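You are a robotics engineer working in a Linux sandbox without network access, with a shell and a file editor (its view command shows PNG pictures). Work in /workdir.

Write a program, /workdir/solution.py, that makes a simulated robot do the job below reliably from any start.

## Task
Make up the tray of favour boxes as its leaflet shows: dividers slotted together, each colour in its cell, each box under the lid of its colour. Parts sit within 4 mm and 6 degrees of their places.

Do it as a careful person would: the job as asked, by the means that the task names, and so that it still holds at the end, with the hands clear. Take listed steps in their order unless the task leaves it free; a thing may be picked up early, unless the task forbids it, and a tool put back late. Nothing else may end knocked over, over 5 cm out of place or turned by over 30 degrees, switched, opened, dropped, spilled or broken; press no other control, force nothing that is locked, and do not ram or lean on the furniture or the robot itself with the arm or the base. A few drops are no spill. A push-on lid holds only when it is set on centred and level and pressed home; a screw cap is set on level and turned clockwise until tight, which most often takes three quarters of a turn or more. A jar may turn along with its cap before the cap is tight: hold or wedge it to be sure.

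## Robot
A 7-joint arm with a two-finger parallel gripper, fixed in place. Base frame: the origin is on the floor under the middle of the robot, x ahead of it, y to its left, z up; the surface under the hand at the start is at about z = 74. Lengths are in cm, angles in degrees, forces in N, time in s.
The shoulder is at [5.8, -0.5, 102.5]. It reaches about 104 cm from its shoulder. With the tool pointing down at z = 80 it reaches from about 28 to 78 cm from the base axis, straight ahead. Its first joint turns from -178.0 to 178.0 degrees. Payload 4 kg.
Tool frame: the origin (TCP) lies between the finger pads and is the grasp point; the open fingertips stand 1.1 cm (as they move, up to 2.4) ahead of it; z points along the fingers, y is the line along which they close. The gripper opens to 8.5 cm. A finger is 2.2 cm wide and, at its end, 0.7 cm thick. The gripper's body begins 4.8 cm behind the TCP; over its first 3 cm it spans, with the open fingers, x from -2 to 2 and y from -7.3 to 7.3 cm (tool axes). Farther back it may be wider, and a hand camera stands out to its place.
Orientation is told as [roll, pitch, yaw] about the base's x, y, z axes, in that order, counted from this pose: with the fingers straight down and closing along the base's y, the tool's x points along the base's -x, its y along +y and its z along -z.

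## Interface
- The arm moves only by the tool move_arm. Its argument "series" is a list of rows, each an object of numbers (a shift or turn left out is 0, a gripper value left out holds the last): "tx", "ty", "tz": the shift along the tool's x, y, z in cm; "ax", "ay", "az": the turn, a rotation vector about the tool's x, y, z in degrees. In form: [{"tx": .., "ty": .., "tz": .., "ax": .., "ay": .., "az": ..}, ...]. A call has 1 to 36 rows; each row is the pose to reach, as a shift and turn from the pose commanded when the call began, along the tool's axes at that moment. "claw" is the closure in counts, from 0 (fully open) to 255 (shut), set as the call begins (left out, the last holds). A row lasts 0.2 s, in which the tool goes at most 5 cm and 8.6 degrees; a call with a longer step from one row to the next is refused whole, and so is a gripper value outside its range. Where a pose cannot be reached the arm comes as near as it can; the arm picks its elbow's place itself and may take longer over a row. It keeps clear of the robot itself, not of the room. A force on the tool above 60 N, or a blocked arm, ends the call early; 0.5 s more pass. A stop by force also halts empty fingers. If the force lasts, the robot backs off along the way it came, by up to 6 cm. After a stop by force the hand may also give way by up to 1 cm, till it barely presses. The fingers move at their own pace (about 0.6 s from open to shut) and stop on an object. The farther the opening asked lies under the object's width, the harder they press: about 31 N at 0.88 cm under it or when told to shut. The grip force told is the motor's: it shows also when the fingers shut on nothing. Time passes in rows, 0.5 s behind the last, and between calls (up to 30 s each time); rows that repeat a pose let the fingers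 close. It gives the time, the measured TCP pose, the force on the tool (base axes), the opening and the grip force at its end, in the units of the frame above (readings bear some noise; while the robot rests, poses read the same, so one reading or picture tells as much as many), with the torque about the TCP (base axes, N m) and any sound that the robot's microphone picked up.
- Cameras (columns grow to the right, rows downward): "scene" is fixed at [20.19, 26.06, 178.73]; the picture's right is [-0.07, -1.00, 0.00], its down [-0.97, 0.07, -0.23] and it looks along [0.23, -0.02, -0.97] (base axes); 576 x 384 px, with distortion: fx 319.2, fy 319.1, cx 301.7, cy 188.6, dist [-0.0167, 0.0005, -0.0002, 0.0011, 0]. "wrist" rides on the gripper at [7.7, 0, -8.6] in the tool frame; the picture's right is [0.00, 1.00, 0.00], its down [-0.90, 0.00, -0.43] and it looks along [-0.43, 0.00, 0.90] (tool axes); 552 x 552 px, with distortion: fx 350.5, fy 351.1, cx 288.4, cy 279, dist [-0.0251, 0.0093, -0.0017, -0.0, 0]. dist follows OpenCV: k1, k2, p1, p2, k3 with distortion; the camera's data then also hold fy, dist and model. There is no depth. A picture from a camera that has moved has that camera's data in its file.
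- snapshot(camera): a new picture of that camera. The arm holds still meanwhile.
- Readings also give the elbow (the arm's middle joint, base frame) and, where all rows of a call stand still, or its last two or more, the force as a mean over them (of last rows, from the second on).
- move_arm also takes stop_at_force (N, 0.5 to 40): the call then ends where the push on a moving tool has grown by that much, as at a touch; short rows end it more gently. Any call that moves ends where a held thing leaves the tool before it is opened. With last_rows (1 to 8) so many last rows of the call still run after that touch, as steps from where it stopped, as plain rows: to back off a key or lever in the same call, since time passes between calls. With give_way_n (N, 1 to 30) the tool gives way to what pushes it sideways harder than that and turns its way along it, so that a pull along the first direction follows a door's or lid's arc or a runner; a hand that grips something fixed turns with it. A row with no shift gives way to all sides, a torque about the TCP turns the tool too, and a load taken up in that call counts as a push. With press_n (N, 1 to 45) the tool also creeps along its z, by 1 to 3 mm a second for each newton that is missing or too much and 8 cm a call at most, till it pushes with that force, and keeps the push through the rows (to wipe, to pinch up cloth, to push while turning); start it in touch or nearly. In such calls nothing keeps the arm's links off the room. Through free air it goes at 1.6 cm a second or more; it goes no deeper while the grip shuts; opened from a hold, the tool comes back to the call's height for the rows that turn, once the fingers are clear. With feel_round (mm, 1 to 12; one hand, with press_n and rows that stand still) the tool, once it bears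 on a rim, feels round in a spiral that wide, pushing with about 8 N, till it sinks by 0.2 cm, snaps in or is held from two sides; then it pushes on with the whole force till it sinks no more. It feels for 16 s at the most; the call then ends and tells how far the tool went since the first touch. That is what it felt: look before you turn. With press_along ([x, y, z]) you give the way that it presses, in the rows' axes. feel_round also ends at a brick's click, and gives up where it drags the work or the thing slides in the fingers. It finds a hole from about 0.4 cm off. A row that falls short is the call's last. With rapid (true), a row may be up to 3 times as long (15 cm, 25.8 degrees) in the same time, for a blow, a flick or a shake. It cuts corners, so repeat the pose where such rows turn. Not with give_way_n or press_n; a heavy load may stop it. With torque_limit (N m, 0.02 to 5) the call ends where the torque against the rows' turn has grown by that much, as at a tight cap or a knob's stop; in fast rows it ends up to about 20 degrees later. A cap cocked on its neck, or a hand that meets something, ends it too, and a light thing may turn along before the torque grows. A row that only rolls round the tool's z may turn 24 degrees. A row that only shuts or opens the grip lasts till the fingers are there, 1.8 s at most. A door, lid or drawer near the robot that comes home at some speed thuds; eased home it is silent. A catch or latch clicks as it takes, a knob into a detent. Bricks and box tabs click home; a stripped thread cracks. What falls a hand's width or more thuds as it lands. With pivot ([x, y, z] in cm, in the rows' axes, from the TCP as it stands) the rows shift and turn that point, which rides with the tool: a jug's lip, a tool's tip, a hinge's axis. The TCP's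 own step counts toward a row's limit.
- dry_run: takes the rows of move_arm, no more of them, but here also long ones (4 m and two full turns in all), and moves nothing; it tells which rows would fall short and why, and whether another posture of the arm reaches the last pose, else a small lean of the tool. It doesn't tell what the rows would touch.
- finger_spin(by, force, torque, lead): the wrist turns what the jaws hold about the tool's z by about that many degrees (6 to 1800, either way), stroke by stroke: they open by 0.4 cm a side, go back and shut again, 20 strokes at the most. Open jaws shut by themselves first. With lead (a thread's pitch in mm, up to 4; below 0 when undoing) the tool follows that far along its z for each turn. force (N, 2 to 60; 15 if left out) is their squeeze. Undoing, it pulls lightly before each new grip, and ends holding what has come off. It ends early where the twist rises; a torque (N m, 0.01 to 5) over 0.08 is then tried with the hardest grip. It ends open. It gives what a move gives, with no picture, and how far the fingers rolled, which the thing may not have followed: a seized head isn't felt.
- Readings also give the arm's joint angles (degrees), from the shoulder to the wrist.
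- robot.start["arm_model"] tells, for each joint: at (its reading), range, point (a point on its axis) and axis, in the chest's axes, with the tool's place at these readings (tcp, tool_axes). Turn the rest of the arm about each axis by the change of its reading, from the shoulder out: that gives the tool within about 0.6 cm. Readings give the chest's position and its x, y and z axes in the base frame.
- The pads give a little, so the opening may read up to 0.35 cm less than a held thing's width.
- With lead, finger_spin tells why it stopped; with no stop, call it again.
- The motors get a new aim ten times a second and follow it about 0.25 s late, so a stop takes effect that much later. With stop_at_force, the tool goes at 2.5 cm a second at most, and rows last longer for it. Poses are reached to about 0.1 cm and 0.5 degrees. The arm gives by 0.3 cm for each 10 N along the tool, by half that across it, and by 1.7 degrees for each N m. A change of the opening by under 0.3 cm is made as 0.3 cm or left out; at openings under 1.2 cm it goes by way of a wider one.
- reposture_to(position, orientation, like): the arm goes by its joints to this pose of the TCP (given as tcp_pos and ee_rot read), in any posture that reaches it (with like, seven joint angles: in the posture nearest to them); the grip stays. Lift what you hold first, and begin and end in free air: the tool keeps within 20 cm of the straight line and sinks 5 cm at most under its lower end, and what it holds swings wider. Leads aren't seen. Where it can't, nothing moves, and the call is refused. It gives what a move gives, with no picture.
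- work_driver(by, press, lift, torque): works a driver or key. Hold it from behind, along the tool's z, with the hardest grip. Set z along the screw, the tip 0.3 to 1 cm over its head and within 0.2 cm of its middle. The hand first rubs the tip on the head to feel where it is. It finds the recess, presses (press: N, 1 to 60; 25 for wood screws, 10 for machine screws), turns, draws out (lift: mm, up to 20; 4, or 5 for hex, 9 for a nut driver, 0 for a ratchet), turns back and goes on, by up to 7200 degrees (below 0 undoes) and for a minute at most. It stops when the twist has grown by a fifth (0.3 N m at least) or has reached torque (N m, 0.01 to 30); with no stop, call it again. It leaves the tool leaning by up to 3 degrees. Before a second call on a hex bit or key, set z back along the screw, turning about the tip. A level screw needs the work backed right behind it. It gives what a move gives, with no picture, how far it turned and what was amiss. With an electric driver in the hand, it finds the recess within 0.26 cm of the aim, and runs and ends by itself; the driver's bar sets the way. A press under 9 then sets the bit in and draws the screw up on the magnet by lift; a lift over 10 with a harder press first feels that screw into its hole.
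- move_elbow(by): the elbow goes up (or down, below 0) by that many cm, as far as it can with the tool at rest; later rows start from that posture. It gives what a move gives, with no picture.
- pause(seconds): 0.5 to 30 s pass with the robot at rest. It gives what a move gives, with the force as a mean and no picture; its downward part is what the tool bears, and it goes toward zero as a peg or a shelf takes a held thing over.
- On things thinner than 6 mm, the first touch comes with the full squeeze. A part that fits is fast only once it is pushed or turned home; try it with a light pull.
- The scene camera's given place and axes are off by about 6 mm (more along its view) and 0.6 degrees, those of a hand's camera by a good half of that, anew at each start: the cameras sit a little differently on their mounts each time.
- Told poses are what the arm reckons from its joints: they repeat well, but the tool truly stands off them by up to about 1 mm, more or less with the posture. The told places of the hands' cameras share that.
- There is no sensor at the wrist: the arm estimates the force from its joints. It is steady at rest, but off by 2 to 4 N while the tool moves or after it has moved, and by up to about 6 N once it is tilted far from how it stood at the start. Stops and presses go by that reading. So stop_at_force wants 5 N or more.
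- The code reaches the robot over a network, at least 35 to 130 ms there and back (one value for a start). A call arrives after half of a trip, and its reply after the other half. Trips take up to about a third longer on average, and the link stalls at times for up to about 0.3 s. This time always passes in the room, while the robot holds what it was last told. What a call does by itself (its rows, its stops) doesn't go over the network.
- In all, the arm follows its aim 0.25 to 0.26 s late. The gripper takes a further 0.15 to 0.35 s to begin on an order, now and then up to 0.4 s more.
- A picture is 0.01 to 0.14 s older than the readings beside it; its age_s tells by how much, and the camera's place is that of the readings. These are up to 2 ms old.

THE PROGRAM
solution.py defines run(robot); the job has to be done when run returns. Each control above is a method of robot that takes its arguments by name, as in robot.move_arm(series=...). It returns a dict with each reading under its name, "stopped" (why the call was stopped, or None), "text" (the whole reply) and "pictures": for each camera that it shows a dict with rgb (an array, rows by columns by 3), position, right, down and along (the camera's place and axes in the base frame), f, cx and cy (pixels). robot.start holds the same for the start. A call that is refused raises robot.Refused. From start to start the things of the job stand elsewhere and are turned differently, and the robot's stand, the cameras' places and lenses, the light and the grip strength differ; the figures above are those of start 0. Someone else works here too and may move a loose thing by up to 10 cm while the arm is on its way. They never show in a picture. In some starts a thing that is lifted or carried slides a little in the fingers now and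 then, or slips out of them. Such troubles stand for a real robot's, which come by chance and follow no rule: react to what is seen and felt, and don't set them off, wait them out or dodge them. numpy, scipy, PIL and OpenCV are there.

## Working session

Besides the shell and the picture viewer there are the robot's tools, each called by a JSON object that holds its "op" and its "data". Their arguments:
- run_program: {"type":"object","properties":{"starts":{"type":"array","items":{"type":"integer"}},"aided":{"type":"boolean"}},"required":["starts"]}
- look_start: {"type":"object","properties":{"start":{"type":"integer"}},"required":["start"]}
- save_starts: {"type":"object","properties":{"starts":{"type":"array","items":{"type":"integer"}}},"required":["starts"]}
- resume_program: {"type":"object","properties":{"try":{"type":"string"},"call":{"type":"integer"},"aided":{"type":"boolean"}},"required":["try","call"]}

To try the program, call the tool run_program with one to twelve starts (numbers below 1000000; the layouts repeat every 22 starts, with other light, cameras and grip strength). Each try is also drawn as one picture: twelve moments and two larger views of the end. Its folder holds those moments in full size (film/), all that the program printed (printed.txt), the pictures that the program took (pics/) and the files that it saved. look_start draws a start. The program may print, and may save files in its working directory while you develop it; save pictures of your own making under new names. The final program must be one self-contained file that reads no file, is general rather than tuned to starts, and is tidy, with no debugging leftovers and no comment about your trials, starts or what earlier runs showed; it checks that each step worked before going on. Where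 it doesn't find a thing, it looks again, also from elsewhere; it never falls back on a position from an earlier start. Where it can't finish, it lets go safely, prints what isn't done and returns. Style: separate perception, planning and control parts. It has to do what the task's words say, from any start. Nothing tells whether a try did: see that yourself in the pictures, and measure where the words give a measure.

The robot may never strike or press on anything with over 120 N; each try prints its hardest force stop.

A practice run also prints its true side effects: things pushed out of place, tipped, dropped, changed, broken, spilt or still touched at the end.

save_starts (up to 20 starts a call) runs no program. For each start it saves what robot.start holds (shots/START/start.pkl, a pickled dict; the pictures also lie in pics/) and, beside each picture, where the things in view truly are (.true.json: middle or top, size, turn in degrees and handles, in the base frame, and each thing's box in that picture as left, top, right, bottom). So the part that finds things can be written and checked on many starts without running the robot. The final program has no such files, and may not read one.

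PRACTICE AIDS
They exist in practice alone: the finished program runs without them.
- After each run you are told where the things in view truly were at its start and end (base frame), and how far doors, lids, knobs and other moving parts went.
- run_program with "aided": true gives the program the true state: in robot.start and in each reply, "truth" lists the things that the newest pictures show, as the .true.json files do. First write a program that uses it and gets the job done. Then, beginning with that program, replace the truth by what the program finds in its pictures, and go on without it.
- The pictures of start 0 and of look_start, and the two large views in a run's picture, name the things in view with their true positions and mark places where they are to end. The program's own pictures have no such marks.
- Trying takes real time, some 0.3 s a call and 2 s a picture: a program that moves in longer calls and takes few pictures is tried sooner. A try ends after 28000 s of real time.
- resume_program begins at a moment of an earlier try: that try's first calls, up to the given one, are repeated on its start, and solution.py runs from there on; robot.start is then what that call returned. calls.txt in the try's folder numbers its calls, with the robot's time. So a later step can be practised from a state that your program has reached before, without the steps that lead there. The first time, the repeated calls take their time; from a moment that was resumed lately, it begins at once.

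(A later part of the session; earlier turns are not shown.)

```bash
cd /workdir && wc -l src/*.py dev/*.py && cat src/a_model.py src/b_vision.py
```

```text
   296 src/a_model.py
   187 src/b_vision.py
   222 src/c_detect.py
   180 src/c_fallen.py
   202 src/d_world.py
   236 src/e_plan.py
    99 src/f_control.py
   230 src/g_job.py
   108 dev/ba0.py
    19 dev/cases.py
    31 dev/hooks.py
    30 dev/leaf0.py
    26 dev/lib.py
    45 dev/main_drop.py
    27 dev/main_exp.py
    15 dev/main_job.py
    15 dev/main_survey.py
    21 dev/ortho0.py
    14 dev/show.py
    16 dev/slides.py
    13 dev/t1.py
    16 dev/t10.py
    23 dev/t11.py
    11 dev/t12.py
    18 dev/t13.py
    16 dev/t14.py
    11 dev/t15.py
    40 dev/t2.py
    25 dev/t3.py
    28 dev/t4.py
    18 dev/t5.py
    22 dev/t6.py
    12 dev/t7.py
    24 dev/t8.py
    15 dev/t9.py
    17 dev/trace.py
  2328 total
"""Makes up a tray of favour boxes: dividers, six boxes and their lids, as the leaflet shows.

The parts of the program, in order: the kit's and the hand's geometry, perception, planning,
control, and the job itself. Lengths are in cm, angles in degrees, all in the base frame.
"""
import functools
import itertools

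import cv2
import numpy as np
from scipy.optimize import linear_sum_assignment
from scipy.spatial.transform import Rotation

# ======================================================================================
# Geometry
# ======================================================================================

TABLE_Z = 74.0
SHOULDER = np.array([6.0, 0.0, 102.5])
UP = np.array([0.0, 0.0, 1.0])
TOOL_DOWN = np.diag([-1.0, 1.0, -1.0])
FULL_OPENING = 8.5
CAMERA_IN_TOOL = np.array([7.7, 0.0, -8.6])    # roughly; good enough to aim it
SIGHT_LINE = np.array([-0.18, 0.0, 0.98])    # through the middle of what the hand leaves free
COLOURS = ("red", "yellow", "green", "pink", "blue", "white")

TRAY_LENGTH, TRAY_WIDTH, TRAY_HEIGHT, TRAY_WALL = 16.5, 11.05, 2.5, 0.25
BOX_SIDE, BOX_HEIGHT, CARD = 4.8, 4.0, 0.15
LID_SIDE, LID_HEIGHT = 5.2, 1.6
LONG_LENGTH, SHORT_LENGTH, DIVIDER_HEIGHT, DIVIDER_THICKNESS = 15.8, 10.37, 2.2, 0.4
CELL_PITCH, SLOT_WIDTH, SLOT_MOUTH = 5.46, 0.5, 0.9
RACK_PITCH, RACK_FLOOR, RACK_TOP = 3.8, 1.0, 1.5
LEAFLET_WIDTH, LEAFLET_HEIGHT, LEAFLET_SLOPE, LEAFLET_FOOT = 41.3, 29.5, 60.0, 1.2


def turn(axis, degrees):
    return Rotation.from_euler(axis, degrees, degrees=True).as_matrix()


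def wrap(angle, period=360.0):
    return (angle + period / 2) % period - period / 2


def unit(vector):
    return vector / np.maximum(np.linalg.norm(vector, axis=-1, keepdims=True), 1e-9)


def bearing(vector):
    return float(np.degrees(np.arctan2(vector[1], vector[0])))


class Pose:
    """A rigid transform: axes R (as columns) and origin t."""

    def __init__(self, t=(0, 0, 0), R=np.eye(3)):
        self.t, self.R = np.array(t, float), np.array(R, float)

    @staticmethod
    def flat(x, y, z, yaw=0.0):
        return Pose((x, y, z), turn("z", yaw))

    def __matmul__(self, other):
        return Pose(self.R @ other.t + self.t, self.R @ other.R)

    def inverse(self):
        return Pose(-self.R.T @ self.t, self.R.T)

    def apply(self, points):
        return np.asarray(points, float) @ self.R.T + self.t

    def local(self, points):
        return (np.asarray(points, float) - self.t) @ self.R

    def shifted(self, shift):
        return Pose(self.t + shift, self.R)

    def raised(self, height):
        return self.shifted(height * UP)

    def angle_to(self, other):
        return float(np.degrees(Rotation.from_matrix(self.R.T @ other.R).magnitude()))

    @property
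    def yaw(self):
        return bearing(self.R[:, 0])

    @property
    def tilt(self):
        return float(np.degrees(np.arccos(np.clip(self.R[2, 2], -1, 1))))


def block(x0, x1, y0, y1, z0, z1):
    return [[min(x0, x1), min(y0, y1), min(z0, z1)], [max(x0, x1), max(y0, y1), max(z0, z1)]]


def outline(length, width, z, inset=0.0):
    """The four sides of a level rectangle, each stopping `inset` short of the corners."""
    x, y = length / 2, width / 2
    return ([((inset - x, s * y, z), (x - inset, s * y, z)) for s in (-1, 1)]
            + [((s * x, inset - y, z), (s * x, y - inset, z)) for s in (-1, 1)])


def uprights(length, width, z0, z1):
    return [((i * length / 2, j * width / 2, z0), (i * length / 2, j * width / 2, z1))
            for i in (-1, 1) for j in (-1, 1)]


def walls(length, width, z0, z1, thickness):
    x, y = length / 2, width / 2
    return ([block(-x, x, s * y, s * (y - thickness), z0, z1) for s in (-1, 1)]
            + [block(s * x, s * (x - thickness), -y, y, z0, z1) for s in (-1, 1)])


def wall_points(length, width, heights):
    return [np.add(a, np.subtract(b, a) * k) for z in heights
            for a, b in outline(length, width, z) for k in (0.15, 0.32, 0.5, 0.68, 0.85)]


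def face_points(length, width, z, count=4):
    return [(x, y, z) for x in np.linspace(-length / 2, length / 2, count)
            for y in np.linspace(-width / 2, width / 2, count)]


SIDE_EDGE = 0.4    # the weight of edges that show well only on a part that has fallen over


class Shape:
    """A part, with its origin under its middle: solid blocks, sampled edges and colour probes.

    `edges` holds (segments, weight) pairs; edges of weight 1 show best while the part stands upright.
    """

    def __init__(self, size, blocks, edges=(), probes=None, spacing=0.3):
        self.size = np.array(size, float)
        self.blocks = np.array(blocks, float)
        self.probes = {name: np.array(points, float) for name, points in (probes or {}).items()}
        samples = []
        segments = [(segment, weight) for group, weight in edges for segment in group]
        for segment, weight in segments:
            a, b = np.array(segment, float)
            length = np.linalg.norm(b - a)
            count = max(3, int(min(length / spacing, 24)))
            margin = min(0.2 / length, 0.35)
            samples += [np.r_[a + (b - a) * k, (b - a) / length, weight]
                        for k in np.linspace(margin, 1 - margin, count)]
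        samples = np.array(samples).reshape(-1, 7)
        self.points, self.tangents = samples[:, :3], samples[:, 3:6]
        self.weights = samples[:, 6]
        self.segments = [segment for segment, _ in segments]

    def wire(self):
        """Points close together on every edge, those of the blocks included."""
        lines = list(self.segments)
        for low, high in self.blocks:
            corners = np.array(list(itertools.product(*zip(low, high))))
            lines += [(a, b) for a, b in itertools.combinations(corners, 2) if np.count_nonzero(a - b) == 1]
        return np.vstack([np.linspace(a, b, int(np.linalg.norm(np.subtract(b, a)) / 0.12) + 2) for a, b in lines])


def open_box_shape(length, width, height, wall, probes):
    inner = (length - 2 * wall, width - 2 * wall)
    blocks = walls(length, width, 0, height, wall)
    blocks.append(block(-length / 2, length / 2, -width / 2, width / 2, 0, wall))
    edges = [(outline(length, width, height) + outline(*inner, height), 1.0),
             (outline(length, width, 0) + uprights(length, width, 0, height), SIDE_EDGE),
             (outline(*inner, wall), 0.15)]
    return Shape((length, width, height), blocks, edges, probes)


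def lid_shape():
    side, top, inner = LID_SIDE, LID_HEIGHT, LID_SIDE - 2 * CARD
    blocks = walls(side, side, 0, top, CARD)
    blocks.append(block(-side / 2, side / 2, -side / 2, side / 2, top - CARD, top))
    edges = [(outline(side, side, top), 1.0),
             (outline(3.93, 3.93, top, 0.3) + outline(3.67, 3.67, top, 0.2), 0.7),
             (outline(side, side, 0) + outline(inner, inner, 0) + uprights(side, side, 0, top), SIDE_EDGE),
             (outline(inner, inner, top - CARD), 0.15)]
    ring = [(0.33 * np.cos(a), 0.33 * np.sin(a), top) for a in np.arange(8) * np.pi / 4]
    paint = wall_points(2.5, 2.5, [top, top - CARD]) + wall_points(side, side, [top / 2])
    return Shape((side, side, top), blocks, edges, {"paint": paint, "emblem": ring})


def divider_shape(length, slots, slots_up):
    half, y, top = length / 2, DIVIDER_THICKNESS / 2, DIVIDER_HEIGHT
    mouth, back = (top, 0.0) if slots_up else (0.0, top)
    cuts = [-half] + [x + s * SLOT_WIDTH / 2 for x in slots for s in (-1, 1)] + [half]
    blocks = [block(-half, half, -y, y, back, top / 2)]
    blocks += [block(a, b, -y, y, top / 2, mouth) for a, b in zip(cuts[::2], cuts[1::2])]
    lips = [-half] + [x + s * SLOT_MOUTH / 2 for x in slots for s in (-1, 1)] + [half]
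    along = {back: [((-half, s * y, back), (half, s * y, back)) for s in (-1, 1)],
             mouth: [((a, s * y, mouth), (b, s * y, mouth))
                     for a, b in zip(lips[::2], lips[1::2]) for s in (-1, 1)]}
    ends = {z: [((x, -y, z), (x, y, z)) for x in (-half, half)] for z in (0.0, top)}
    slot_lips = [((x, -y, mouth), (x, y, mouth)) for x in lips[1:-1]]
    slot_sides = [((x, s * y, top / 2), (x, s * y, 0.8 * mouth + 0.1 * top)) for x in cuts[1:-1] for s in (-1, 1)]
    slot_ends = [((a, s * y, top / 2), (b, s * y, top / 2)) for a, b in zip(cuts[1::2], cuts[2::2]) for s in (-1, 1)]
    edges = [(along[top] + ends[top], 1.0),
             (along[0.0] + ends[0.0] + slot_lips + slot_sides + slot_ends + uprights(length, 2 * y, 0, top), SIDE_EDGE)]
    spots = [x for x in np.linspace(0.6 - half, half - 0.6, 14) if min(abs(x - np.array(slots))) > 0.6]
    probes = {"paint": [(x, 0, top) for x in spots] + [(x, s * y, 1.5) for x in spots for s in (-1, 1)]}
    return Shape((length, 2 * y, top), blocks, edges, probes)


def rack_shape():
    rails = [(k * RACK_PITCH + s * 0.25, k * RACK_PITCH + s) for k in (-1, 0, 1) for s in (-1, 1)]
    tops = [k * RACK_PITCH + s * DIVIDER_THICKNESS / 2 for k in (-1, 0, 1) for s in (-1, 1)]
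    blocks = [block(-4.5, 4.5, -5.35, 5.35, 0, RACK_FLOOR)]
    blocks += [block(-4.5, 4.5, a, b, RACK_FLOOR, RACK_TOP) for a, b in rails]
    edges = [(outline(9, 10.7, RACK_FLOOR), 1.0), (outline(9, 10.7, 0), 0.4),
             ([((-4.5, b, RACK_TOP), (4.5, b, RACK_TOP)) for _, b in rails], 0.4),
             ([((x, a, RACK_TOP), (x, b, RACK_TOP)) for a, b in rails for x in (-4.5, 4.5)], 0.4),
             ([((-5, y, RACK_FLOOR + DIVIDER_HEIGHT), (5, y, RACK_FLOOR + DIVIDER_HEIGHT)) for y in tops], 0.7)]
    paint = [(x, y, RACK_FLOOR) for x in np.linspace(-4, 4, 7) for y in (-5.05, -1.9, 1.9, 5.05)]
    return Shape((9, 10.7, RACK_FLOOR), blocks, edges, {"paint": paint})


def leaflet_shape():
    """The board, with its origin in the middle of its lower edge and y running up its slope."""
    x, low = LEAFLET_WIDTH / 2, -LEAFLET_FOOT
    lines = [((-x, y, 0), (x, y, 0)) for y in np.linspace(low, LEAFLET_HEIGHT, 20)]
    return Shape((LEAFLET_WIDTH, LEAFLET_HEIGHT, 0), [block(-x, x, low, LEAFLET_HEIGHT, -0.5, 0)], [(lines, 1.0)])


BOX = open_box_shape(BOX_SIDE, BOX_SIDE, BOX_HEIGHT, CARD, {
    "paint": wall_points(BOX_SIDE, BOX_SIDE, (1.2, 2.2, 3.2)) + face_points(3.4, 3.4, 0),
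    "rim": wall_points(BOX_SIDE - CARD, BOX_SIDE - CARD, [BOX_HEIGHT]),
    "lining": wall_points(BOX_SIDE - 2 * CARD, BOX_SIDE - 2 * CARD, (1.2, 2.6)) + face_points(3, 3, CARD)})
TRAY = open_box_shape(TRAY_LENGTH, TRAY_WIDTH, TRAY_HEIGHT, TRAY_WALL, {
    "paint": face_points(14, 9, TRAY_WALL, 6) + wall_points(TRAY_LENGTH, TRAY_WIDTH, [1.4])})
LID = lid_shape()
LONG = divider_shape(LONG_LENGTH, (-CELL_PITCH / 2, CELL_PITCH / 2), slots_up=True)
SHORT = divider_shape(SHORT_LENGTH, (0.0,), slots_up=False)
RACK = rack_shape()
LEAFLET = leaflet_shape()


class Body:
    """A shape at a pose."""

    def __init__(self, shape, pose):
        self.shape, self.pose = shape, pose

    @property
    def middle(self):
        return self.pose.apply([0, 0, self.shape.size[2] / 2])

    def points(self):
        return self.pose.apply(self.shape.points)

    def weights(self):
        weights = self.shape.weights
        return weights if self.pose.tilt < 10 else np.where(weights == SIDE_EDGE, 1.0, weights)

    def corners(self):
        return self.pose.apply([corner for low, high in self.shape.blocks
                                for corner in itertools.product(*zip(low, high))])

    def hides(self, points, eye, margin):
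        """Which points lie behind this body (grown by the margin), as seen from the eye."""
        start = self.pose.local(points)[:, None]
        ray = self.pose.local(eye) - start
        ray[np.abs(ray) < 1e-9] = 1e-9
        a = (self.shape.blocks[:, 0] - margin - start) / ray
        b = (self.shape.blocks[:, 1] + margin - start) / ray
        enter, leave = np.minimum(a, b).max(2), np.maximum(a, b).min(2)
        return ((enter < leave) & (leave > 0) & (enter < 1)).any(1)

    def distance(self, points):
        """The least distance from this body to any of the points (below 0 if one is inside)."""
        local = self.pose.local(points)[:, None]
        outside = np.maximum(self.shape.blocks[:, 0] - local, local - self.shape.blocks[:, 1])
        depth = np.minimum(outside.max(2), 0)
        return float((np.linalg.norm(np.maximum(outside, 0), axis=2) + depth).min())


def fingertip_reach(opening):
    """How far the fingertips stand ahead of the TCP: the fingers swing on parallel links."""
    return 1.05 + 0.955 * (np.sqrt(5.715 ** 2 - (opening / 2 - 0.49) ** 2) - 4.304)


def finger_blocks(opening):
    tip, y = fingertip_reach(opening), opening / 2
    blocks = []
    for s in (-1, 1):
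        blocks += [block(-1.1, 1.1, s * y, s * (y + 0.75), tip - 3.9, tip),
                   block(-1.1, 1.1, s * y, s * (y + 1.45), tip - 3.9, tip - 1.3),
                   block(-1.95, 1.95, s * (y - 0.1), s * (y + 3.2), tip - 6.5, tip - 3.5)]
    return blocks


def hand_shape(opening, with_camera=False):
    blocks = finger_blocks(opening) + [block(-2, 2, -7.3, 7.3, -9, -4.4)]
    if with_camera:
        blocks += [block(-5, 11, -5.5, 5.5, -17, -6.5), block(-5.5, 5.5, -5.5, 5.5, -36, -8)]
    return Shape((0, 0, 0), blocks)


# ======================================================================================
# Perception: pictures, and fitting a shape's edges to them
# ======================================================================================

EDGE_NOISE = 0.7    # px for one edge sample; large, because the samples of an edge err together
RESTING = (3.0, 3.0, 0.01, 0.02, 0.02, 20.0)    # how free a pose is: x, y, z, then the turns


def told_camera(picture):
    u, _, vt = np.linalg.svd(np.array([picture[k] for k in ("right", "down", "along")]).T)
    return Pose(picture["position"], u @ vt)


class View:
    """One picture with its camera; `mount` corrects the camera's told place and axes."""

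    def __init__(self, picture, hand=None, mount=np.zeros(6)):
        self.told = told_camera(picture)
        self.focal = np.array([picture["f"], picture.get("fy", picture["f"])])
        self.centre = np.array([picture["cx"], picture["cy"]])
        self.distortion = np.array(picture.get("dist", np.zeros(5)), float)
        self.rgb = cv2.GaussianBlur(picture["rgb"].astype(np.float32), (0, 0), 0.6)
        self.size = np.array(self.rgb.shape[1::-1])
        smooth = cv2.blur(self.rgb, (5, 1))
        self.grain = float(np.median(np.linalg.norm(smooth[1:] - smooth[:-1], axis=2)))
        self.hand = hand
        self.set_mount(mount)

    def set_mount(self, mount):
        self.camera = self.told @ Pose(mount[:3], Rotation.from_rotvec(mount[3:], degrees=True).as_matrix())

    def project(self, points):
        local = self.camera.local(points)
        depth = np.maximum(local[..., 2], 1e-3)
        x, y = np.clip(local[..., 0] / depth, -2, 2), np.clip(local[..., 1] / depth, -2, 2)
        k1, k2, p1, p2, k3 = self.distortion
        r = x * x + y * y
        scale = 1 + r * (k1 + r * (k2 + r * k3))
        return np.stack([x * scale + 2 * p1 * x * y + p2 * (r + 2 * x * x),
                         y * scale + p1 * (r + 2 * y * y) + 2 * p2 * x * y], -1) * self.focal + self.centre

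    def sensitivity(self, points, normals):
        """Pixels moved along each normal for each cm that its point moves (one 3-vector a point)."""
        base = self.project(points)
        return np.stack([((self.project(points + 0.01 * axis) - base) * normals).sum(1) * 100
                         for axis in np.eye(3)], 1)

    def framed(self, pixels, border):
        return ((pixels > border) & (pixels < self.size - 1 - border)).all(-1)

    def sample(self, pixels):
        pixels = pixels.astype(np.float32)
        return cv2.remap(self.rgb, pixels[..., 0], pixels[..., 1], cv2.INTER_CUBIC,
                         borderMode=cv2.BORDER_REPLICATE)

    def shows(self, points, body=None, others=()):
        """Which points are in the picture and not behind their own body, the others or the hand."""
        seen = self.framed(self.project(points), 5)
        screens = [(other, 0.04) for other in others] + [(body, -0.004), (self.hand, 0.1)]
        for screen, margin in screens:
            if screen is not None and seen.any():
                seen[seen] = ~screen.hides(points[seen], self.camera.t, margin)
        return seen

    def colours(self, body, probe, others=()):
        """The colours at those of a body's probes that face the camera well enough."""
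        points = body.pose.apply(body.shape.probes[probe])
        seen = self.shows(points, body, others)
        if probe == "paint":
            for shift in 0.012 * np.linalg.norm(body.middle - self.camera.t) * self.camera.R.T[:2]:
                seen &= ~body.hides(points, self.camera.t + 8 * shift, -0.004)
                seen &= ~body.hides(points, self.camera.t - 8 * shift, -0.004)
        return self.sample(self.project(points[seen])[None])[0] if seen.any() else np.zeros((0, 3))


class Trace:
    """The picture's gradient across every visible edge sample of a body."""

    def __init__(self, view, body, others, reach):
        shape = body.shape
        points = body.points()
        pixels = view.project(points)
        ahead = view.project(points + 0.01 * shape.tangents @ body.pose.R.T) - pixels
        scale = view.focal[0] / np.linalg.norm(points - view.camera.t, axis=1)
        long_enough = np.linalg.norm(ahead, axis=1) * 100 > 0.2 * scale
        self.view = view
        self.index = np.flatnonzero(view.shows(points, body, others) & long_enough)
        self.pixels = pixels[self.index]
        self.weights = body.weights()[self.index]
        tangents = unit(ahead[self.index])
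        self.normals = tangents[:, ::-1] * [1, -1]
        steps = np.arange(-2 * np.ceil(reach) - 1, 2 * np.ceil(reach) + 2) / 2
        self.steps = steps[1:-1]
        self.gradient = np.zeros((0, len(self.steps)))
        if len(self.index):
            line = self.pixels[:, None] + steps[:, None] * self.normals[:, None]
            profile = np.mean([view.sample(line + k * tangents[:, None]) for k in (-2, -1, 0, 1, 2)], 0)
            self.gradient = np.linalg.norm(profile[:, 2:] - profile[:, :-2], axis=2)

    def nearest_edges(self, spread):
        """For each sample: the offset (px) of the likeliest edge nearby, and whether there is one."""
        g, steps = self.gradient, self.steps
        peak = (g[:, 1:-1] >= g[:, :-2]) & (g[:, 1:-1] > g[:, 2:])
        peak &= g[:, 1:-1] > max(3.0, 2.5 * self.view.grain)
        merit = peak * np.sqrt(g[:, 1:-1]) * np.exp(-0.5 * (steps[1:-1] / spread) ** 2)
        row, best = np.arange(len(g)), merit.argmax(1) + 1
        before, at, after = g[row, best - 1], g[row, best], g[row, best + 1]
        fraction = 0.25 * (before - after) / np.minimum(before - 2 * at + after, -1e-6)
        return steps[best] + np.clip(fraction, -0.5, 0.5), peak.any(1)


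def pose_jacobian(view, body, index, normals, frame):
    """Pixels along the normals per cm of shift and per degree of turn, in the given frame."""
    points = body.pose.apply(body.shape.points[index])
    rate = view.sensitivity(points, normals)
    return np.c_[rate @ frame.R, np.radians(np.cross(points - frame.t, rate) @ frame.R)]


def displaced(body, step, frame):
    spin = Rotation.from_rotvec(frame.R @ step[3:], degrees=True).as_matrix()
    pose = Pose(spin @ (body.pose.t - frame.t) + frame.t + frame.R @ step[:3], spin @ body.pose.R)
    return Body(body.shape, pose)


def search(view, body, ranges, others=(), frame=None):
    """The best match of the body's edges on a grid of displacements: ranges are {freedom: reach}."""
    frame = frame or Pose(body.middle)
    trace = Trace(view, body, others, 1)
    if len(trace.index) < 8:
        return body
    jacobian = pose_jacobian(view, body, trace.index, trace.normals, frame)[:, list(ranges)]
    swing = np.abs(jacobian) * list(ranges.values())
    trace = Trace(view, body, others, min(swing.sum(1).max() + 1, 70))
    counts = np.clip(np.ceil(swing.max(0) / 0.9), 1, 11)
    grid = np.array(list(itertools.product(*[np.linspace(-r, r, 2 * int(n) + 1)
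                                             for r, n in zip(ranges.values(), counts)])))
    coarseness = max((swing.max(0) / counts).max(), 1.0)
    strength = (trace.gradient / (trace.gradient + 6 + 4 * view.grain)).astype(np.float32)
    strength = cv2.dilate(strength, np.ones((1, 2 * int(coarseness - 0.5) + 1)))
    strength -= 0.5 * cv2.blur(strength, (int(12 * coarseness) + 1, 1))
    column = np.rint((grid @ jacobian.T - trace.steps[0]) * 2).astype(np.int32)
    column = np.clip(column, 0, len(trace.steps) - 1)
    merit = strength[np.arange(len(strength)), column] @ trace.weights
    merit -= 0.01 * trace.weights.sum() * ((grid / list(ranges.values())) ** 2).sum(1)
    step = np.zeros(6)
    step[list(ranges)] = grid[merit.argmax()]
    body = displaced(body, step, frame)
    if coarseness > 1.3:
        return search(view, body, {k: 1.6 * r / n for (k, r), n in zip(ranges.items(), counts)}, others, frame)
    return body


def refine(views, body, freedom=RESTING, others=(), frame=None):
    """Robust least-squares fit of the body's edges; `freedom` is the spread allowed about its pose."""
    frame = frame or Pose(body.middle)
    prior = 1 / np.square(freedom)
    total = np.zeros(6)
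    fitted = body
    for spread in (1.5, 1.0, 0.8):
        traces = [trace for trace in (Trace(view, fitted, others, 3) for view in views) if len(trace.index)]
        if not traces:
            break
        jacobian = np.vstack([pose_jacobian(t.view, fitted, t.index, t.normals, frame) for t in traces])
        offset, found = (np.concatenate(part) for part in zip(*[t.nearest_edges(spread) for t in traces]))
        weight = np.concatenate([t.weights for t in traces]) * found / EDGE_NOISE ** 2
        step = np.zeros(6)
        for _ in range(4):
            robust = weight / (1 + ((offset - jacobian @ step) / (0.55 * spread)) ** 2)
            step = np.linalg.solve(jacobian.T @ (jacobian * robust[:, None]) + np.diag(prior),
                                   jacobian.T @ (robust * offset) - prior * total)
        total += step
        fitted = displaced(body, total, frame)
    return fitted


def support(view, body, others=()):
    """How well the picture bears a body out: (share of its visible edges found, share of it in view)."""
    trace = Trace(view, body, others, 3)
    main = body.shape.weights == 1
    in_view = main[trace.index].sum() / main.sum()
    if len(trace.index) < 8:
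        return 0.0, in_view
    offset, found = trace.nearest_edges(1.0)
    hit = found & (np.abs(offset) < 0.9)
    return float(np.average(hit, weights=trace.weights ** 2)), in_view
```

```bash
cd /workdir && cat src/c_detect.py src/c_fallen.py
```

```text
# ======================================================================================
# Perception: finding the parts and telling their colours
# ======================================================================================


class Plan:
    """A picture redrawn as a map of one level plane."""

    def __init__(self, view, height, middle, radius, cell):
        self.middle, self.cell, self.height = np.array(middle[:2], float), cell, height
        self.half = int(radius / cell)
        axis = np.arange(-self.half, self.half + 1) * cell
        x, y = np.meshgrid(axis + self.middle[0], axis + self.middle[1])
        points = np.dstack([x, y, np.full_like(x, height)])
        self.rgb = view.sample(view.project(points))
        coarse = points[::3, ::3]
        valid = view.shows(coarse.reshape(-1, 3)).reshape(coarse.shape[:2]).astype(np.uint8)
        valid = cv2.resize(valid, x.shape[::-1], interpolation=cv2.INTER_NEAREST)
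        self.valid = cv2.erode(valid, np.ones((5, 5))).astype(np.float32)

    def place(self, column, row, yaw=0.0):
        offset = turn("z", yaw)[:2, :2] @ (np.array([column, row]) - self.half) * self.cell
        return self.middle + offset

    def turned(self, image, yaw):
        matrix = cv2.getRotationMatrix2D((self.half, self.half), yaw, 1)
        return cv2.warpAffine(image, matrix, image.shape[1::-1])


def shifted(image, right, down):
    return cv2.warpAffine(image, np.float32([[1, 0, -right], [0, 1, -down]]), image.shape[1::-1])


def rectangles(view, length, width, height, middle, radius, count):
    """Places (x, y, yaw) where a level rectangle of that size may lie, the likeliest first."""
    cell = max(0.03 * width, 0.11, radius / 190)
    plan = Plan(view, height, middle, radius, cell)
    smooth = cv2.GaussianBlur(plan.rgb, (0, 0), 0.8)
    gx, gy = (cv2.Sobel(smooth, cv2.CV_32F, dx, 1 - dx, scale=1 / 4) for dx in (1, 0))
    xx, yy, xy = ((a * b).sum(2) for a, b in ((gx, gx), (gy, gy), (gx, gy)))
    energy = np.sqrt(xx + yy) + 1e-3
    gain = plan.valid / (energy * (energy + 5 + 3 * view.grain))
    cos2, sin2 = (xx - yy) * gain, 2 * xy * gain
    best = np.zeros(xx.shape, np.float32)
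    best_yaw = np.zeros(xx.shape, np.float32)
    step = 5 if length < 8 else 2.5
    for yaw in np.arange(0, 90, step):
        angle = np.radians(2 * yaw)
        across = plan.turned(cos2 * np.float32(np.cos(angle)) + sin2 * np.float32(np.sin(angle)), yaw)
        across = np.sign(across) * np.maximum(np.abs(across) - 0.15, 0)
        for a, b, extra in ((length, width, 0), (width, length, 90))[:1 + (length != width)]:
            ends = cv2.blur(np.maximum(across, 0), (1, max(int(0.85 * b / cell), 1)))
            sides = cv2.blur(np.maximum(-across, 0), (max(int(0.85 * a / cell), 1), 1))
            four = [shifted(ends, s * a / 2 / cell, 0) for s in (-1, 1)]
            four += [shifted(sides, 0, s * b / 2 / cell) for s in (-1, 1)]
            score = plan.turned(np.prod(np.array(four) + 0.06, 0), -yaw)
            best_yaw[score > best] = yaw + extra
            best = np.maximum(best, score)
    peaks = (best == cv2.dilate(best, np.ones((7, 7)))) & (best > 0.2 ** 4)
    rows, columns = np.nonzero(peaks)
    order = np.argsort(-best[rows, columns])[:count]
    return [(*plan.place(columns[k], rows[k]), float(best_yaw[rows[k], columns[k]])) for k in order]


# Paints against the bare table, on a face that looks up: log(R/G), log(B/G), log brightness.
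PAINTS = {"red": (0.99, 0.07, -0.85), "yellow": (0.22, -1.14, -0.35), "green": (-0.55, -0.41, -0.8),
          "pink": (0.39, 0.09, -0.08), "blue": (-0.32, 0.62, -0.72), "white": (0.0, 0.0, 0.15),
          "brown": (0.24, -0.37, -0.5)}


def tint(rgb, white):
    level = np.log((np.maximum(rgb, 0) + 6) / (white + 6))
    return np.stack([level[..., 0] - level[..., 1], level[..., 2] - level[..., 1], level.mean(-1)], -1)


def table_colour(view, middle, radius):
    """The colour of the bare table round a place: the cooler, brighter part of what lies there."""
    angles = np.radians(np.arange(0, 360, 6))
    ring = np.vstack([np.c_[middle[0] + r * np.cos(angles), middle[1] + r * np.sin(angles),
                            np.full(len(angles), TABLE_Z)] for r in (radius + 1.5, radius + 3, radius + 5)])
    ring = ring[view.shows(ring)]
    colours = view.sample(view.project(ring)[None])[0] if len(ring) > 10 else view.rgb[::9, ::9].reshape(-1, 3)
    colours = colours[colours.min(1) >= np.percentile(colours.min(1), 35)]
    order = np.argsort(colours[:, 2] / (colours[:, 0] + 1))
    return np.median(colours[order[int(0.4 * len(order)):int(0.9 * len(order)) + 1]], 0)


def paint_misfit(tints, paint, faintest=0.7, shade=0.0):
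    """How unlike a paint the tints are (about 1 is near); blur and shade make a paint look fainter."""
    hue, brightness = np.array(PAINTS[paint][:2]), PAINTS[paint][2] - shade
    strength = np.clip(tints[..., :2] @ hue / max(hue @ hue, 1e-6), faintest, 1.25)
    off_hue = np.linalg.norm(tints[..., :2] - strength[..., None] * hue, axis=-1)
    off_brightness = np.maximum(np.abs(tints[..., 2] - brightness) - 0.22, 0)
    return np.hypot(off_hue / (0.06 + 0.06 * np.linalg.norm(hue)), off_brightness / 0.15)


def appearance(view, body, others=()):
    """(paint, misfit): the paint that a body placed here would have, and how badly the colours fit."""
    white = table_colour(view, body.middle, np.hypot(*body.shape.size[:2]) / 2)
    tints = {probe: tint(view.colours(body, probe, others), white) for probe in body.shape.probes}
    paint = tints["paint"]
    if body.shape not in (BOX, LID):
        if len(paint) < 4:
            return "brown", np.inf
        paint[:, 2] = PAINTS["brown"][2]
        return "brown", float(np.percentile(paint_misfit(paint, "brown", 0.6), 75))
    side_share = 0.3 if body.shape is BOX or body.pose.tilt > 45 else 0.1
    if len(paint) >= 5:
        misfits = {c: np.percentile(paint_misfit(paint, c, 0.7 - side_share, side_share), 60) for c in COLOURS}
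    elif len(tints.get("rim", ())) >= 5:
        misfits = {c: np.median(paint_misfit(tints["rim"], c, 0.25)) + 0.5 for c in COLOURS}
    else:
        return None, np.inf
    colour = min(misfits, key=misfits.get)
    misfit = misfits[colour]
    if len(tints.get("lining", ())) >= 4:
        lining, hue = tints["lining"], np.array(PAINTS[colour][:2])
        glow = np.clip(lining[:, :2] @ hue / max(hue @ hue, 1e-6), 0, 0.25)[:, None] * hue
        misfit = max(misfit, np.percentile(np.linalg.norm(lining[:, :2] - glow, axis=1), 70) / 0.07,
                     (np.median(lining[:, 2]) + 0.25) / 0.05)
    if len(tints.get("emblem", ())) >= 4 and colour not in ("yellow", "white"):
        contrast = np.linalg.norm(tints["emblem"] - np.median(paint, 0), axis=1)
        misfit = max(misfit, (0.3 - np.percentile(contrast, 75)) / 0.07)
    return colour, float(misfit)


class Sighting:
    """A body found in a picture, with its paint and how well the picture bears it out."""

    def __init__(self, view, body, others=()):
        self.view, self.body = view, body
        self.support, self.in_view = support(view, body, others)
        self.colour, self.misfit = appearance(view, body, others)
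        self.merit = self.support - 0.06 * self.misfit - 0.2 * (1 - self.in_view)

    @property
    def sound(self):
        return self.support > 0.5 and self.misfit < 2.2 and self.in_view > 0.4


def track(view, body, reach, others=(), freedom=RESTING, turn_reach=4.0):
    """The body fitted anew within `reach` of where it was."""
    return refine([view], search(view, body, {0: reach, 1: reach, 5: turn_reach}, others), freedom, others)


def overlap(a, b):
    """Whether two bodies would stand in each other's place."""
    gap = np.linalg.norm(a.middle[:2] - b.middle[:2])
    return gap < 0.42 * (min(a.shape.size[:2]) + min(b.shape.size[:2]))


def find_standing(view, shapes, middle, radius, freedom=RESTING):
    """Sightings of the given shapes standing on the table, the best first, none in another's place."""
    sightings = []
    for shape in shapes:
        count = 14 if shape in (BOX, LID) else 3
        reach, turns = (1.2, (0, 90)) if shape is RACK else (0.3, (0,))
        for x, y, yaw in rectangles(view, *shape.size[:2], TABLE_Z + shape.size[2], middle, radius, count):
            for body in (Body(shape, Pose.flat(x, y, TABLE_Z, yaw + extra)) for extra in turns):
                if appearance(view, body)[1] < 4:
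                    sightings.append(Sighting(view, track(view, body, reach, freedom=freedom)))
    kept = []
    for sighting in sorted((s for s in sightings if s.sound), key=lambda s: -s.merit):
        if not any(overlap(sighting.body, other.body) for other in kept):
            kept.append(sighting)
    return kept


def find_racked(view, rack):
    """Sightings of the dividers that stand in the rack's grooves."""
    sightings = []
    for groove in (-1, 0, 1):
        pose = rack.pose @ Pose((0, groove * RACK_PITCH, RACK_FLOOR))
        for shape in (LONG, SHORT):
            body = Body(shape, pose)
            body = search(view, body, {0: 1.2, 1: 0.15, 5: 1.0}, [rack], Pose(body.middle, pose.R))
            sighting = Sighting(view, refine([view], body, others=[rack]), [rack])
            ends = sighting.body.pose.apply([(s * (shape.size[0] / 2 - 0.3), 0, DIVIDER_HEIGHT) for s in (-1, 1)])
            ends = tint(view.sample(view.project(ends)[None])[0], table_colour(view, rack.middle, 8))
            if sighting.sound and sighting.support > 0.6 and (ends[:, 1] < -0.12).all():
                sightings.append(sighting)
                break
    return sightings


def read_leaflet(view, middle, facing):
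    """(merit, the leaflet's pose, its colour plan) from the panel that shows the tray from above.

    The panel's six squares are sought on the leaflet's slope, for every place and heading.
    """
    pitch, panel = 2.97, (14.9, 6.15)
    rise, run = np.sin(np.radians(LEAFLET_SLOPE)), np.cos(np.radians(LEAFLET_SLOPE))
    white = table_colour(view, middle, 6)
    spots = [(du, dv) for du in (-0.55, 0.55) for dv in (-0.55, 0.55)]
    fits = {}
    for v in sorted({row * pitch + dv for row in (0.5, -0.5) for _, dv in spots}):
        plan = Plan(view, TABLE_Z + LEAFLET_FOOT + (panel[1] + v) * rise, middle, 36, 0.3)
        tints = tint(plan.rgb, white)
        fits[v] = np.dstack([np.exp(-0.1 * paint_misfit(tints, c, 0.5, 0.15) ** 2) * plan.valid for c in COLOURS])
    best = (0.0, None, None)
    for yaw in facing + np.arange(-48, 49, 3):
        axes = turn("z", yaw)[:2, :2] / plan.cell
        cells = np.array([np.min([shifted_channels(fits[row * pitch + dv],
                                                   axes @ (column * pitch + du, (row * pitch + dv) * run))
                                  for du, dv in spots], 0) for row in (0.5, -0.5) for column in (-1, 0, 1)])
        score = cells.max(0).mean(-1) * cells.max(-1).mean(0)
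        row, column = np.unravel_index(score.argmax(), score.shape)
        if score[row, column] > best[0]:
            foot = plan.place(column, row) - turn("z", yaw)[:2, :2] @ (panel[0], panel[1] * run)
            chosen = cells[:, row, column]
            picks = linear_sum_assignment(-chosen)[1]
            merit = float(score[row, column]) if chosen[np.arange(6), picks].min() > 0.25 else 0.0
            if merit > best[0]:
                pose = Pose((*foot, TABLE_Z + LEAFLET_FOOT), turn("z", yaw) @ turn("x", LEAFLET_SLOPE))
                best = (merit, pose, [COLOURS[k] for k in picks])
    return best


def shifted_channels(image, shift):
    return np.roll(image, np.rint(-shift[::-1]).astype(int), (0, 1))


# ======================================================================================
# Perception: a fallen part, lying any way round and on anything
# ======================================================================================

FREE = (1.0, 1.0, 1.0, 10.0, 10.0, 10.0)
CUBE_TURNS = Rotation.create_group("O").as_matrix()
DIRECTION_BINS = 8


class Template:
    """A thinned-out shape about its middle, with a table of what shows from each direction."""

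    def __init__(self, shape, rng):
        body = Body(shape, Pose((0, 0, -shape.size[2] / 2)))
        edges = np.flatnonzero(shape.weights >= SIDE_EDGE)
        edges = edges[np.linspace(0, len(edges) - 1, 80).astype(int)]
        probes = [(point, name == "lining") for name in ("paint", "lining") for point in shape.probes.get(name, ())]
        probes = [probes[k] for k in rng.permutation(len(probes))[:36]]
        self.points = np.float32(body.pose.apply([*shape.points[edges], *(point for point, _ in probes)]))
        self.tangents = np.float32(shape.tangents[edges])
        self.lining = np.array([lining for _, lining in probes], int)
        self.directions = np.float32(unit(rng.normal(size=(300, 3))))
        self.visible = np.array([~body.hides(self.points, 30 * d, -0.004) for d in self.directions])
        self.corners = np.array(list(itertools.product(*zip(-shape.size / 2, shape.size / 2))))
        self.levers = np.sqrt((shape.size ** 2).sum() - shape.size ** 2) / 2


class Evidence:
    """What one picture holds of a lost part: edges that no known body explains, and the part's colours."""

    def __init__(self, view, known, paint, middle):
        self.view = view
        self.free = self.beside_hand()
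        smooth = cv2.GaussianBlur(view.rgb, (0, 0), 0.7)
        gx, gy = (cv2.Sobel(smooth, cv2.CV_32F, dx, 1 - dx, scale=1 / 8) for dx in (1, 0))
        xx, yy, xy = ((a * b).sum(2) for a, b in ((gx, gx), (gy, gy), (gx, gy)))
        angle, strength = np.arctan2(2 * xy, xx - yy) / 2, 30 * np.sqrt(xx + yy)
        least = 30 * max(2.5, 1.5 * view.grain)
        edges = cv2.Canny(np.int16(strength * np.cos(angle)), np.int16(strength * np.sin(angle)),
                          least, 1.6 * least, L2gradient=True) > 0
        edges &= self.free & ~self.explained(known)
        along = np.degrees(angle) + 90
        self.distance = np.array([
            cv2.distanceTransform(np.uint8(~edges | (np.abs(wrap(along - k * 180 / DIRECTION_BINS, 180)) > 18)),
                                  cv2.DIST_L2, 3) for k in range(DIRECTION_BINS)])
        tints = tint(smooth, table_colour(view, middle, 8))
        tints[..., 2] = np.clip(tints[..., 2], PAINTS[paint][2] - 0.4, PAINTS[paint][2])
        misfits = (paint_misfit(tints, paint, 0.5, 0.2), np.linalg.norm(tints[..., :2], axis=2) / 0.1)
        self.colours = np.float32([1 / (1 + (misfit / 2.5) ** 4) for misfit in misfits])

    def beside_hand(self):
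        view = self.view
        taken = np.zeros(view.rgb.shape[:2], np.uint8)
        for corners in view.hand.corners().reshape(-1, 8, 3):
            cv2.fillConvexPoly(taken, cv2.convexHull(np.int32(view.project(corners))), 1)
        taken[[0, -1]] = taken[:, [0, -1]] = 1
        return cv2.dilate(taken, np.ones((7, 7))) == 0

    def explained(self, known):
        view = self.view
        drawn = np.zeros(view.rgb.shape[:2], np.uint8)
        for body in known:
            points = body.pose.apply(body.shape.wire)
            if view.framed(view.project(points), 0).any():
                column, row = np.int32(view.project(points[view.shows(points, body, neighbours(body, known))]) + 0.5).T
                drawn[row, column] = 1
        return cv2.dilate(drawn, np.ones((3, 3))) > 0

    def pixels(self, local):
        """The rows and columns of points that are given in the camera's axes, and their directions."""
        view = self.view
        ray = local[..., :2] / local[..., 2:]
        bent = ray * (1 + np.float32(view.distortion[0]) * np.minimum((ray * ray).sum(-1, keepdims=True), 2))
        pixels = np.clip(bent * np.float32(view.focal) + np.float32(view.centre + 0.5), 0, np.float32(view.size - 1))
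        return pixels[..., 1].astype(np.int32), pixels[..., 0].astype(np.int32), ray

    def hint(self, points):
        """How likely each point lies on an edge of the part."""
        row, column, _ = self.pixels(self.view.camera.local(points))
        near_colour = cv2.dilate(self.colours[0], np.ones((5, 5)))
        likely = near_colour[row, column] / (1 + (self.distance.min(0)[row, column] / 3) ** 2)
        return np.where(self.free[row, column], likely, 0.3)

    def rate(self, template, R, t, spread):
        """For many poses at once: [edges found, edges in view, colours right, colours in view]."""
        camera, count = self.view.camera, len(template.tangents)
        R, t = np.float32(camera.R.T @ R), np.float32(camera.local(t))
        seen = template.visible[(-np.einsum("nji,nj->ni", R, t) @ template.directions.T).argmax(1)]
        row, column, ray = self.pixels(template.points @ R.transpose(0, 2, 1) + t[:, None])
        seen &= self.free[row, column]
        tangent = template.tangents @ R.transpose(0, 2, 1)
        tangent = tangent[..., :2] - ray[:, :count] * tangent[..., 2:]
        way = np.rint(np.arctan2(tangent[..., 1], tangent[..., 0]) * (DIRECTION_BINS / np.pi)).astype(np.int32)
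        found = 1 / (1 + (self.distance[way % DIRECTION_BINS, row[:, :count], column[:, :count]] / spread) ** 2)
        right = self.colours[template.lining, row[:, count:], column[:, count:]]
        return np.array([(found * seen[:, :count]).sum(1), seen[:, :count].sum(1),
                         (right * seen[:, count:]).sum(1), seen[:, count:].sum(1)])


def rate_poses(evidence, template, R, t, spread):
    """How well each pose of the part's middle fits all the pictures."""
    parts = [sum(e.rate(template, R[k:k + 3000], t[k:k + 3000], spread) for e in evidence)
             for k in range(0, len(t), 3000)]
    found, edges, right, colours = np.concatenate(parts, 1)
    lowest = t[:, 2] + (R[:, 2] @ template.corners.T).min(1) - TABLE_Z
    plausible = 1 / (1 + (np.minimum(lowest, 0) / 0.4) ** 2 + (np.maximum(lowest - 4.6, 0) / 0.4) ** 2)
    return found / (edges + 12 * len(evidence)) * (0.2 + right / (colours + 1)) * plausible


def guess_poses(evidence, template, middle, reach, rng, count=50000):
    """Random poses that put an edge of the part on a likely point; half of them lie level."""
    points = np.r_[middle[:2], TABLE_Z] + rng.uniform((-reach, -reach, 0), (reach, reach, 7), (300000, 3))
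    hints = np.prod([0.05 + e.hint(points) for e in evidence], 0)
    anchors = points[rng.choice(len(points), count, p=hints ** 2 / (hints ** 2).sum())]
    R = Rotation.from_quat(rng.normal(size=(count, 4))).as_matrix()
    level = count // 2
    R[:level] = turn("z", rng.uniform(0, 360, (level, 1))) @ CUBE_TURNS[rng.integers(24, size=level)]
    marks = template.points[rng.integers(len(template.tangents), size=count)]
    return R, anchors - np.einsum("nij,nj->ni", R, marks)


def climb(evidence, template, R, t, rng, stages=((8, 400), (5, 250), (3, 120), (2, 50), (1.5, 20))):
    """Improves the best poses by random steps; each stage is (spread in px, poses kept)."""
    for spread, kept in stages:
        merit = rate_poses(evidence, template, R, t, spread)
        best = np.argsort(-merit)[:kept]
        R, t, merit = R[best], t[best], merit[best]
        for _ in range(6):
            steps = rng.normal(size=(10 * len(t), 6)) * 0.1 * spread * rng.uniform(0.2, 1, (10 * len(t), 1))
            parents = np.repeat(R, 10, 0)
            stretch = np.maximum(template.corners.max(0) / 2.5, 1)
            new_t = np.repeat(t, 10, 0) + np.einsum("nij,nj->ni", parents, steps[:, :3] * stretch)
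            new_R = parents @ Rotation.from_rotvec(steps[:, 3:] / template.levers).as_matrix()
            new_merit = rate_poses(evidence, template, new_R, new_t, spread)
            pick = new_merit.reshape(-1, 10).argmax(1) + 10 * np.arange(len(t))
            better = new_merit[pick] > merit
            R[better], t[better], merit[better] = new_R[pick[better]], new_t[pick[better]], new_merit[pick[better]]
    best = np.argsort(-merit)
    return R[best], t[best]


def credit_of(body, evidence, known):
    """How well all the pictures together bear out a body of the lost part's colours (1 is perfect)."""
    hits = total = right = colours = 0.0
    for e in evidence:
        trace = Trace(e.view, body, known, 3)
        if len(trace.index):
            offset, found = trace.nearest_edges(1.0)
            column, row = np.int32(trace.pixels + 0.5).T
            own = 0.6 + 0.4 * (e.distance[:, row, column].min(0) < 1.5)
            hits += (trace.weights ** 2 * own) @ (found & (np.abs(offset) < 1.0))
            total += (trace.weights ** 2).sum()
        for layer, probe in enumerate(("paint", "lining")):
            points = body.pose.apply(body.shape.probes.get(probe, np.zeros((0, 3))))
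            column, row = np.int32(e.view.project(points[e.view.shows(points, body, known)]) + 0.5).T
            right, colours = right + e.colours[layer, row, column].sum(), colours + len(row)
    sunk = -min([body.corners()[:, 2].min() - TABLE_Z, 0] + [other.distance(body.points()) for other in known])
    return hits / (total + 0.25 * len(body.shape.points)) * (right + 1) / (colours + 2) - 0.5 * max(sunk - 0.15, 0)


def find_fallen(views, shape, paint, middle, reach, known):
    """(credit, body): the likeliest pose of a lost part within reach of a place."""
    rng = np.random.default_rng(0)
    template = Template(shape, rng)
    evidence = [Evidence(view, known, paint, middle) for view in views]
    R, t = climb(evidence, template, *guess_poses(evidence, template, middle, reach, rng), rng)
    alike = [Q for Q in CUBE_TURNS if np.abs(np.abs(Q) @ shape.size - shape.size).max() < 1]
    faces = {tuple(np.rint(Q[:, 2])): Q for Q in alike}.values()
    starts = [(R[k], t[k]) for k in range(len(t)) if (np.linalg.norm(t[:k] - t[k], axis=1) > 0.7).all()][:3]
    rated = []
    for (R, t), Q in itertools.product(starts, faces):
        R, t = climb(evidence, template, np.array([R @ Q] * 5), np.array([t] * 5), rng, ((4, 5), (2, 5), (1.2, 5)))
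        body = Body(shape, Pose(t[0], R[0]) @ Pose((0, 0, -shape.size[2] / 2)))
        near = neighbours(body, known)
        body = refine(views, body, FREE, near)
        rated.append((credit_of(body, evidence, near), body))
    note('fallen', *[f'{c:.2f}' for c, _ in rated])
    return max(rated, key=lambda pair: pair[0])
```

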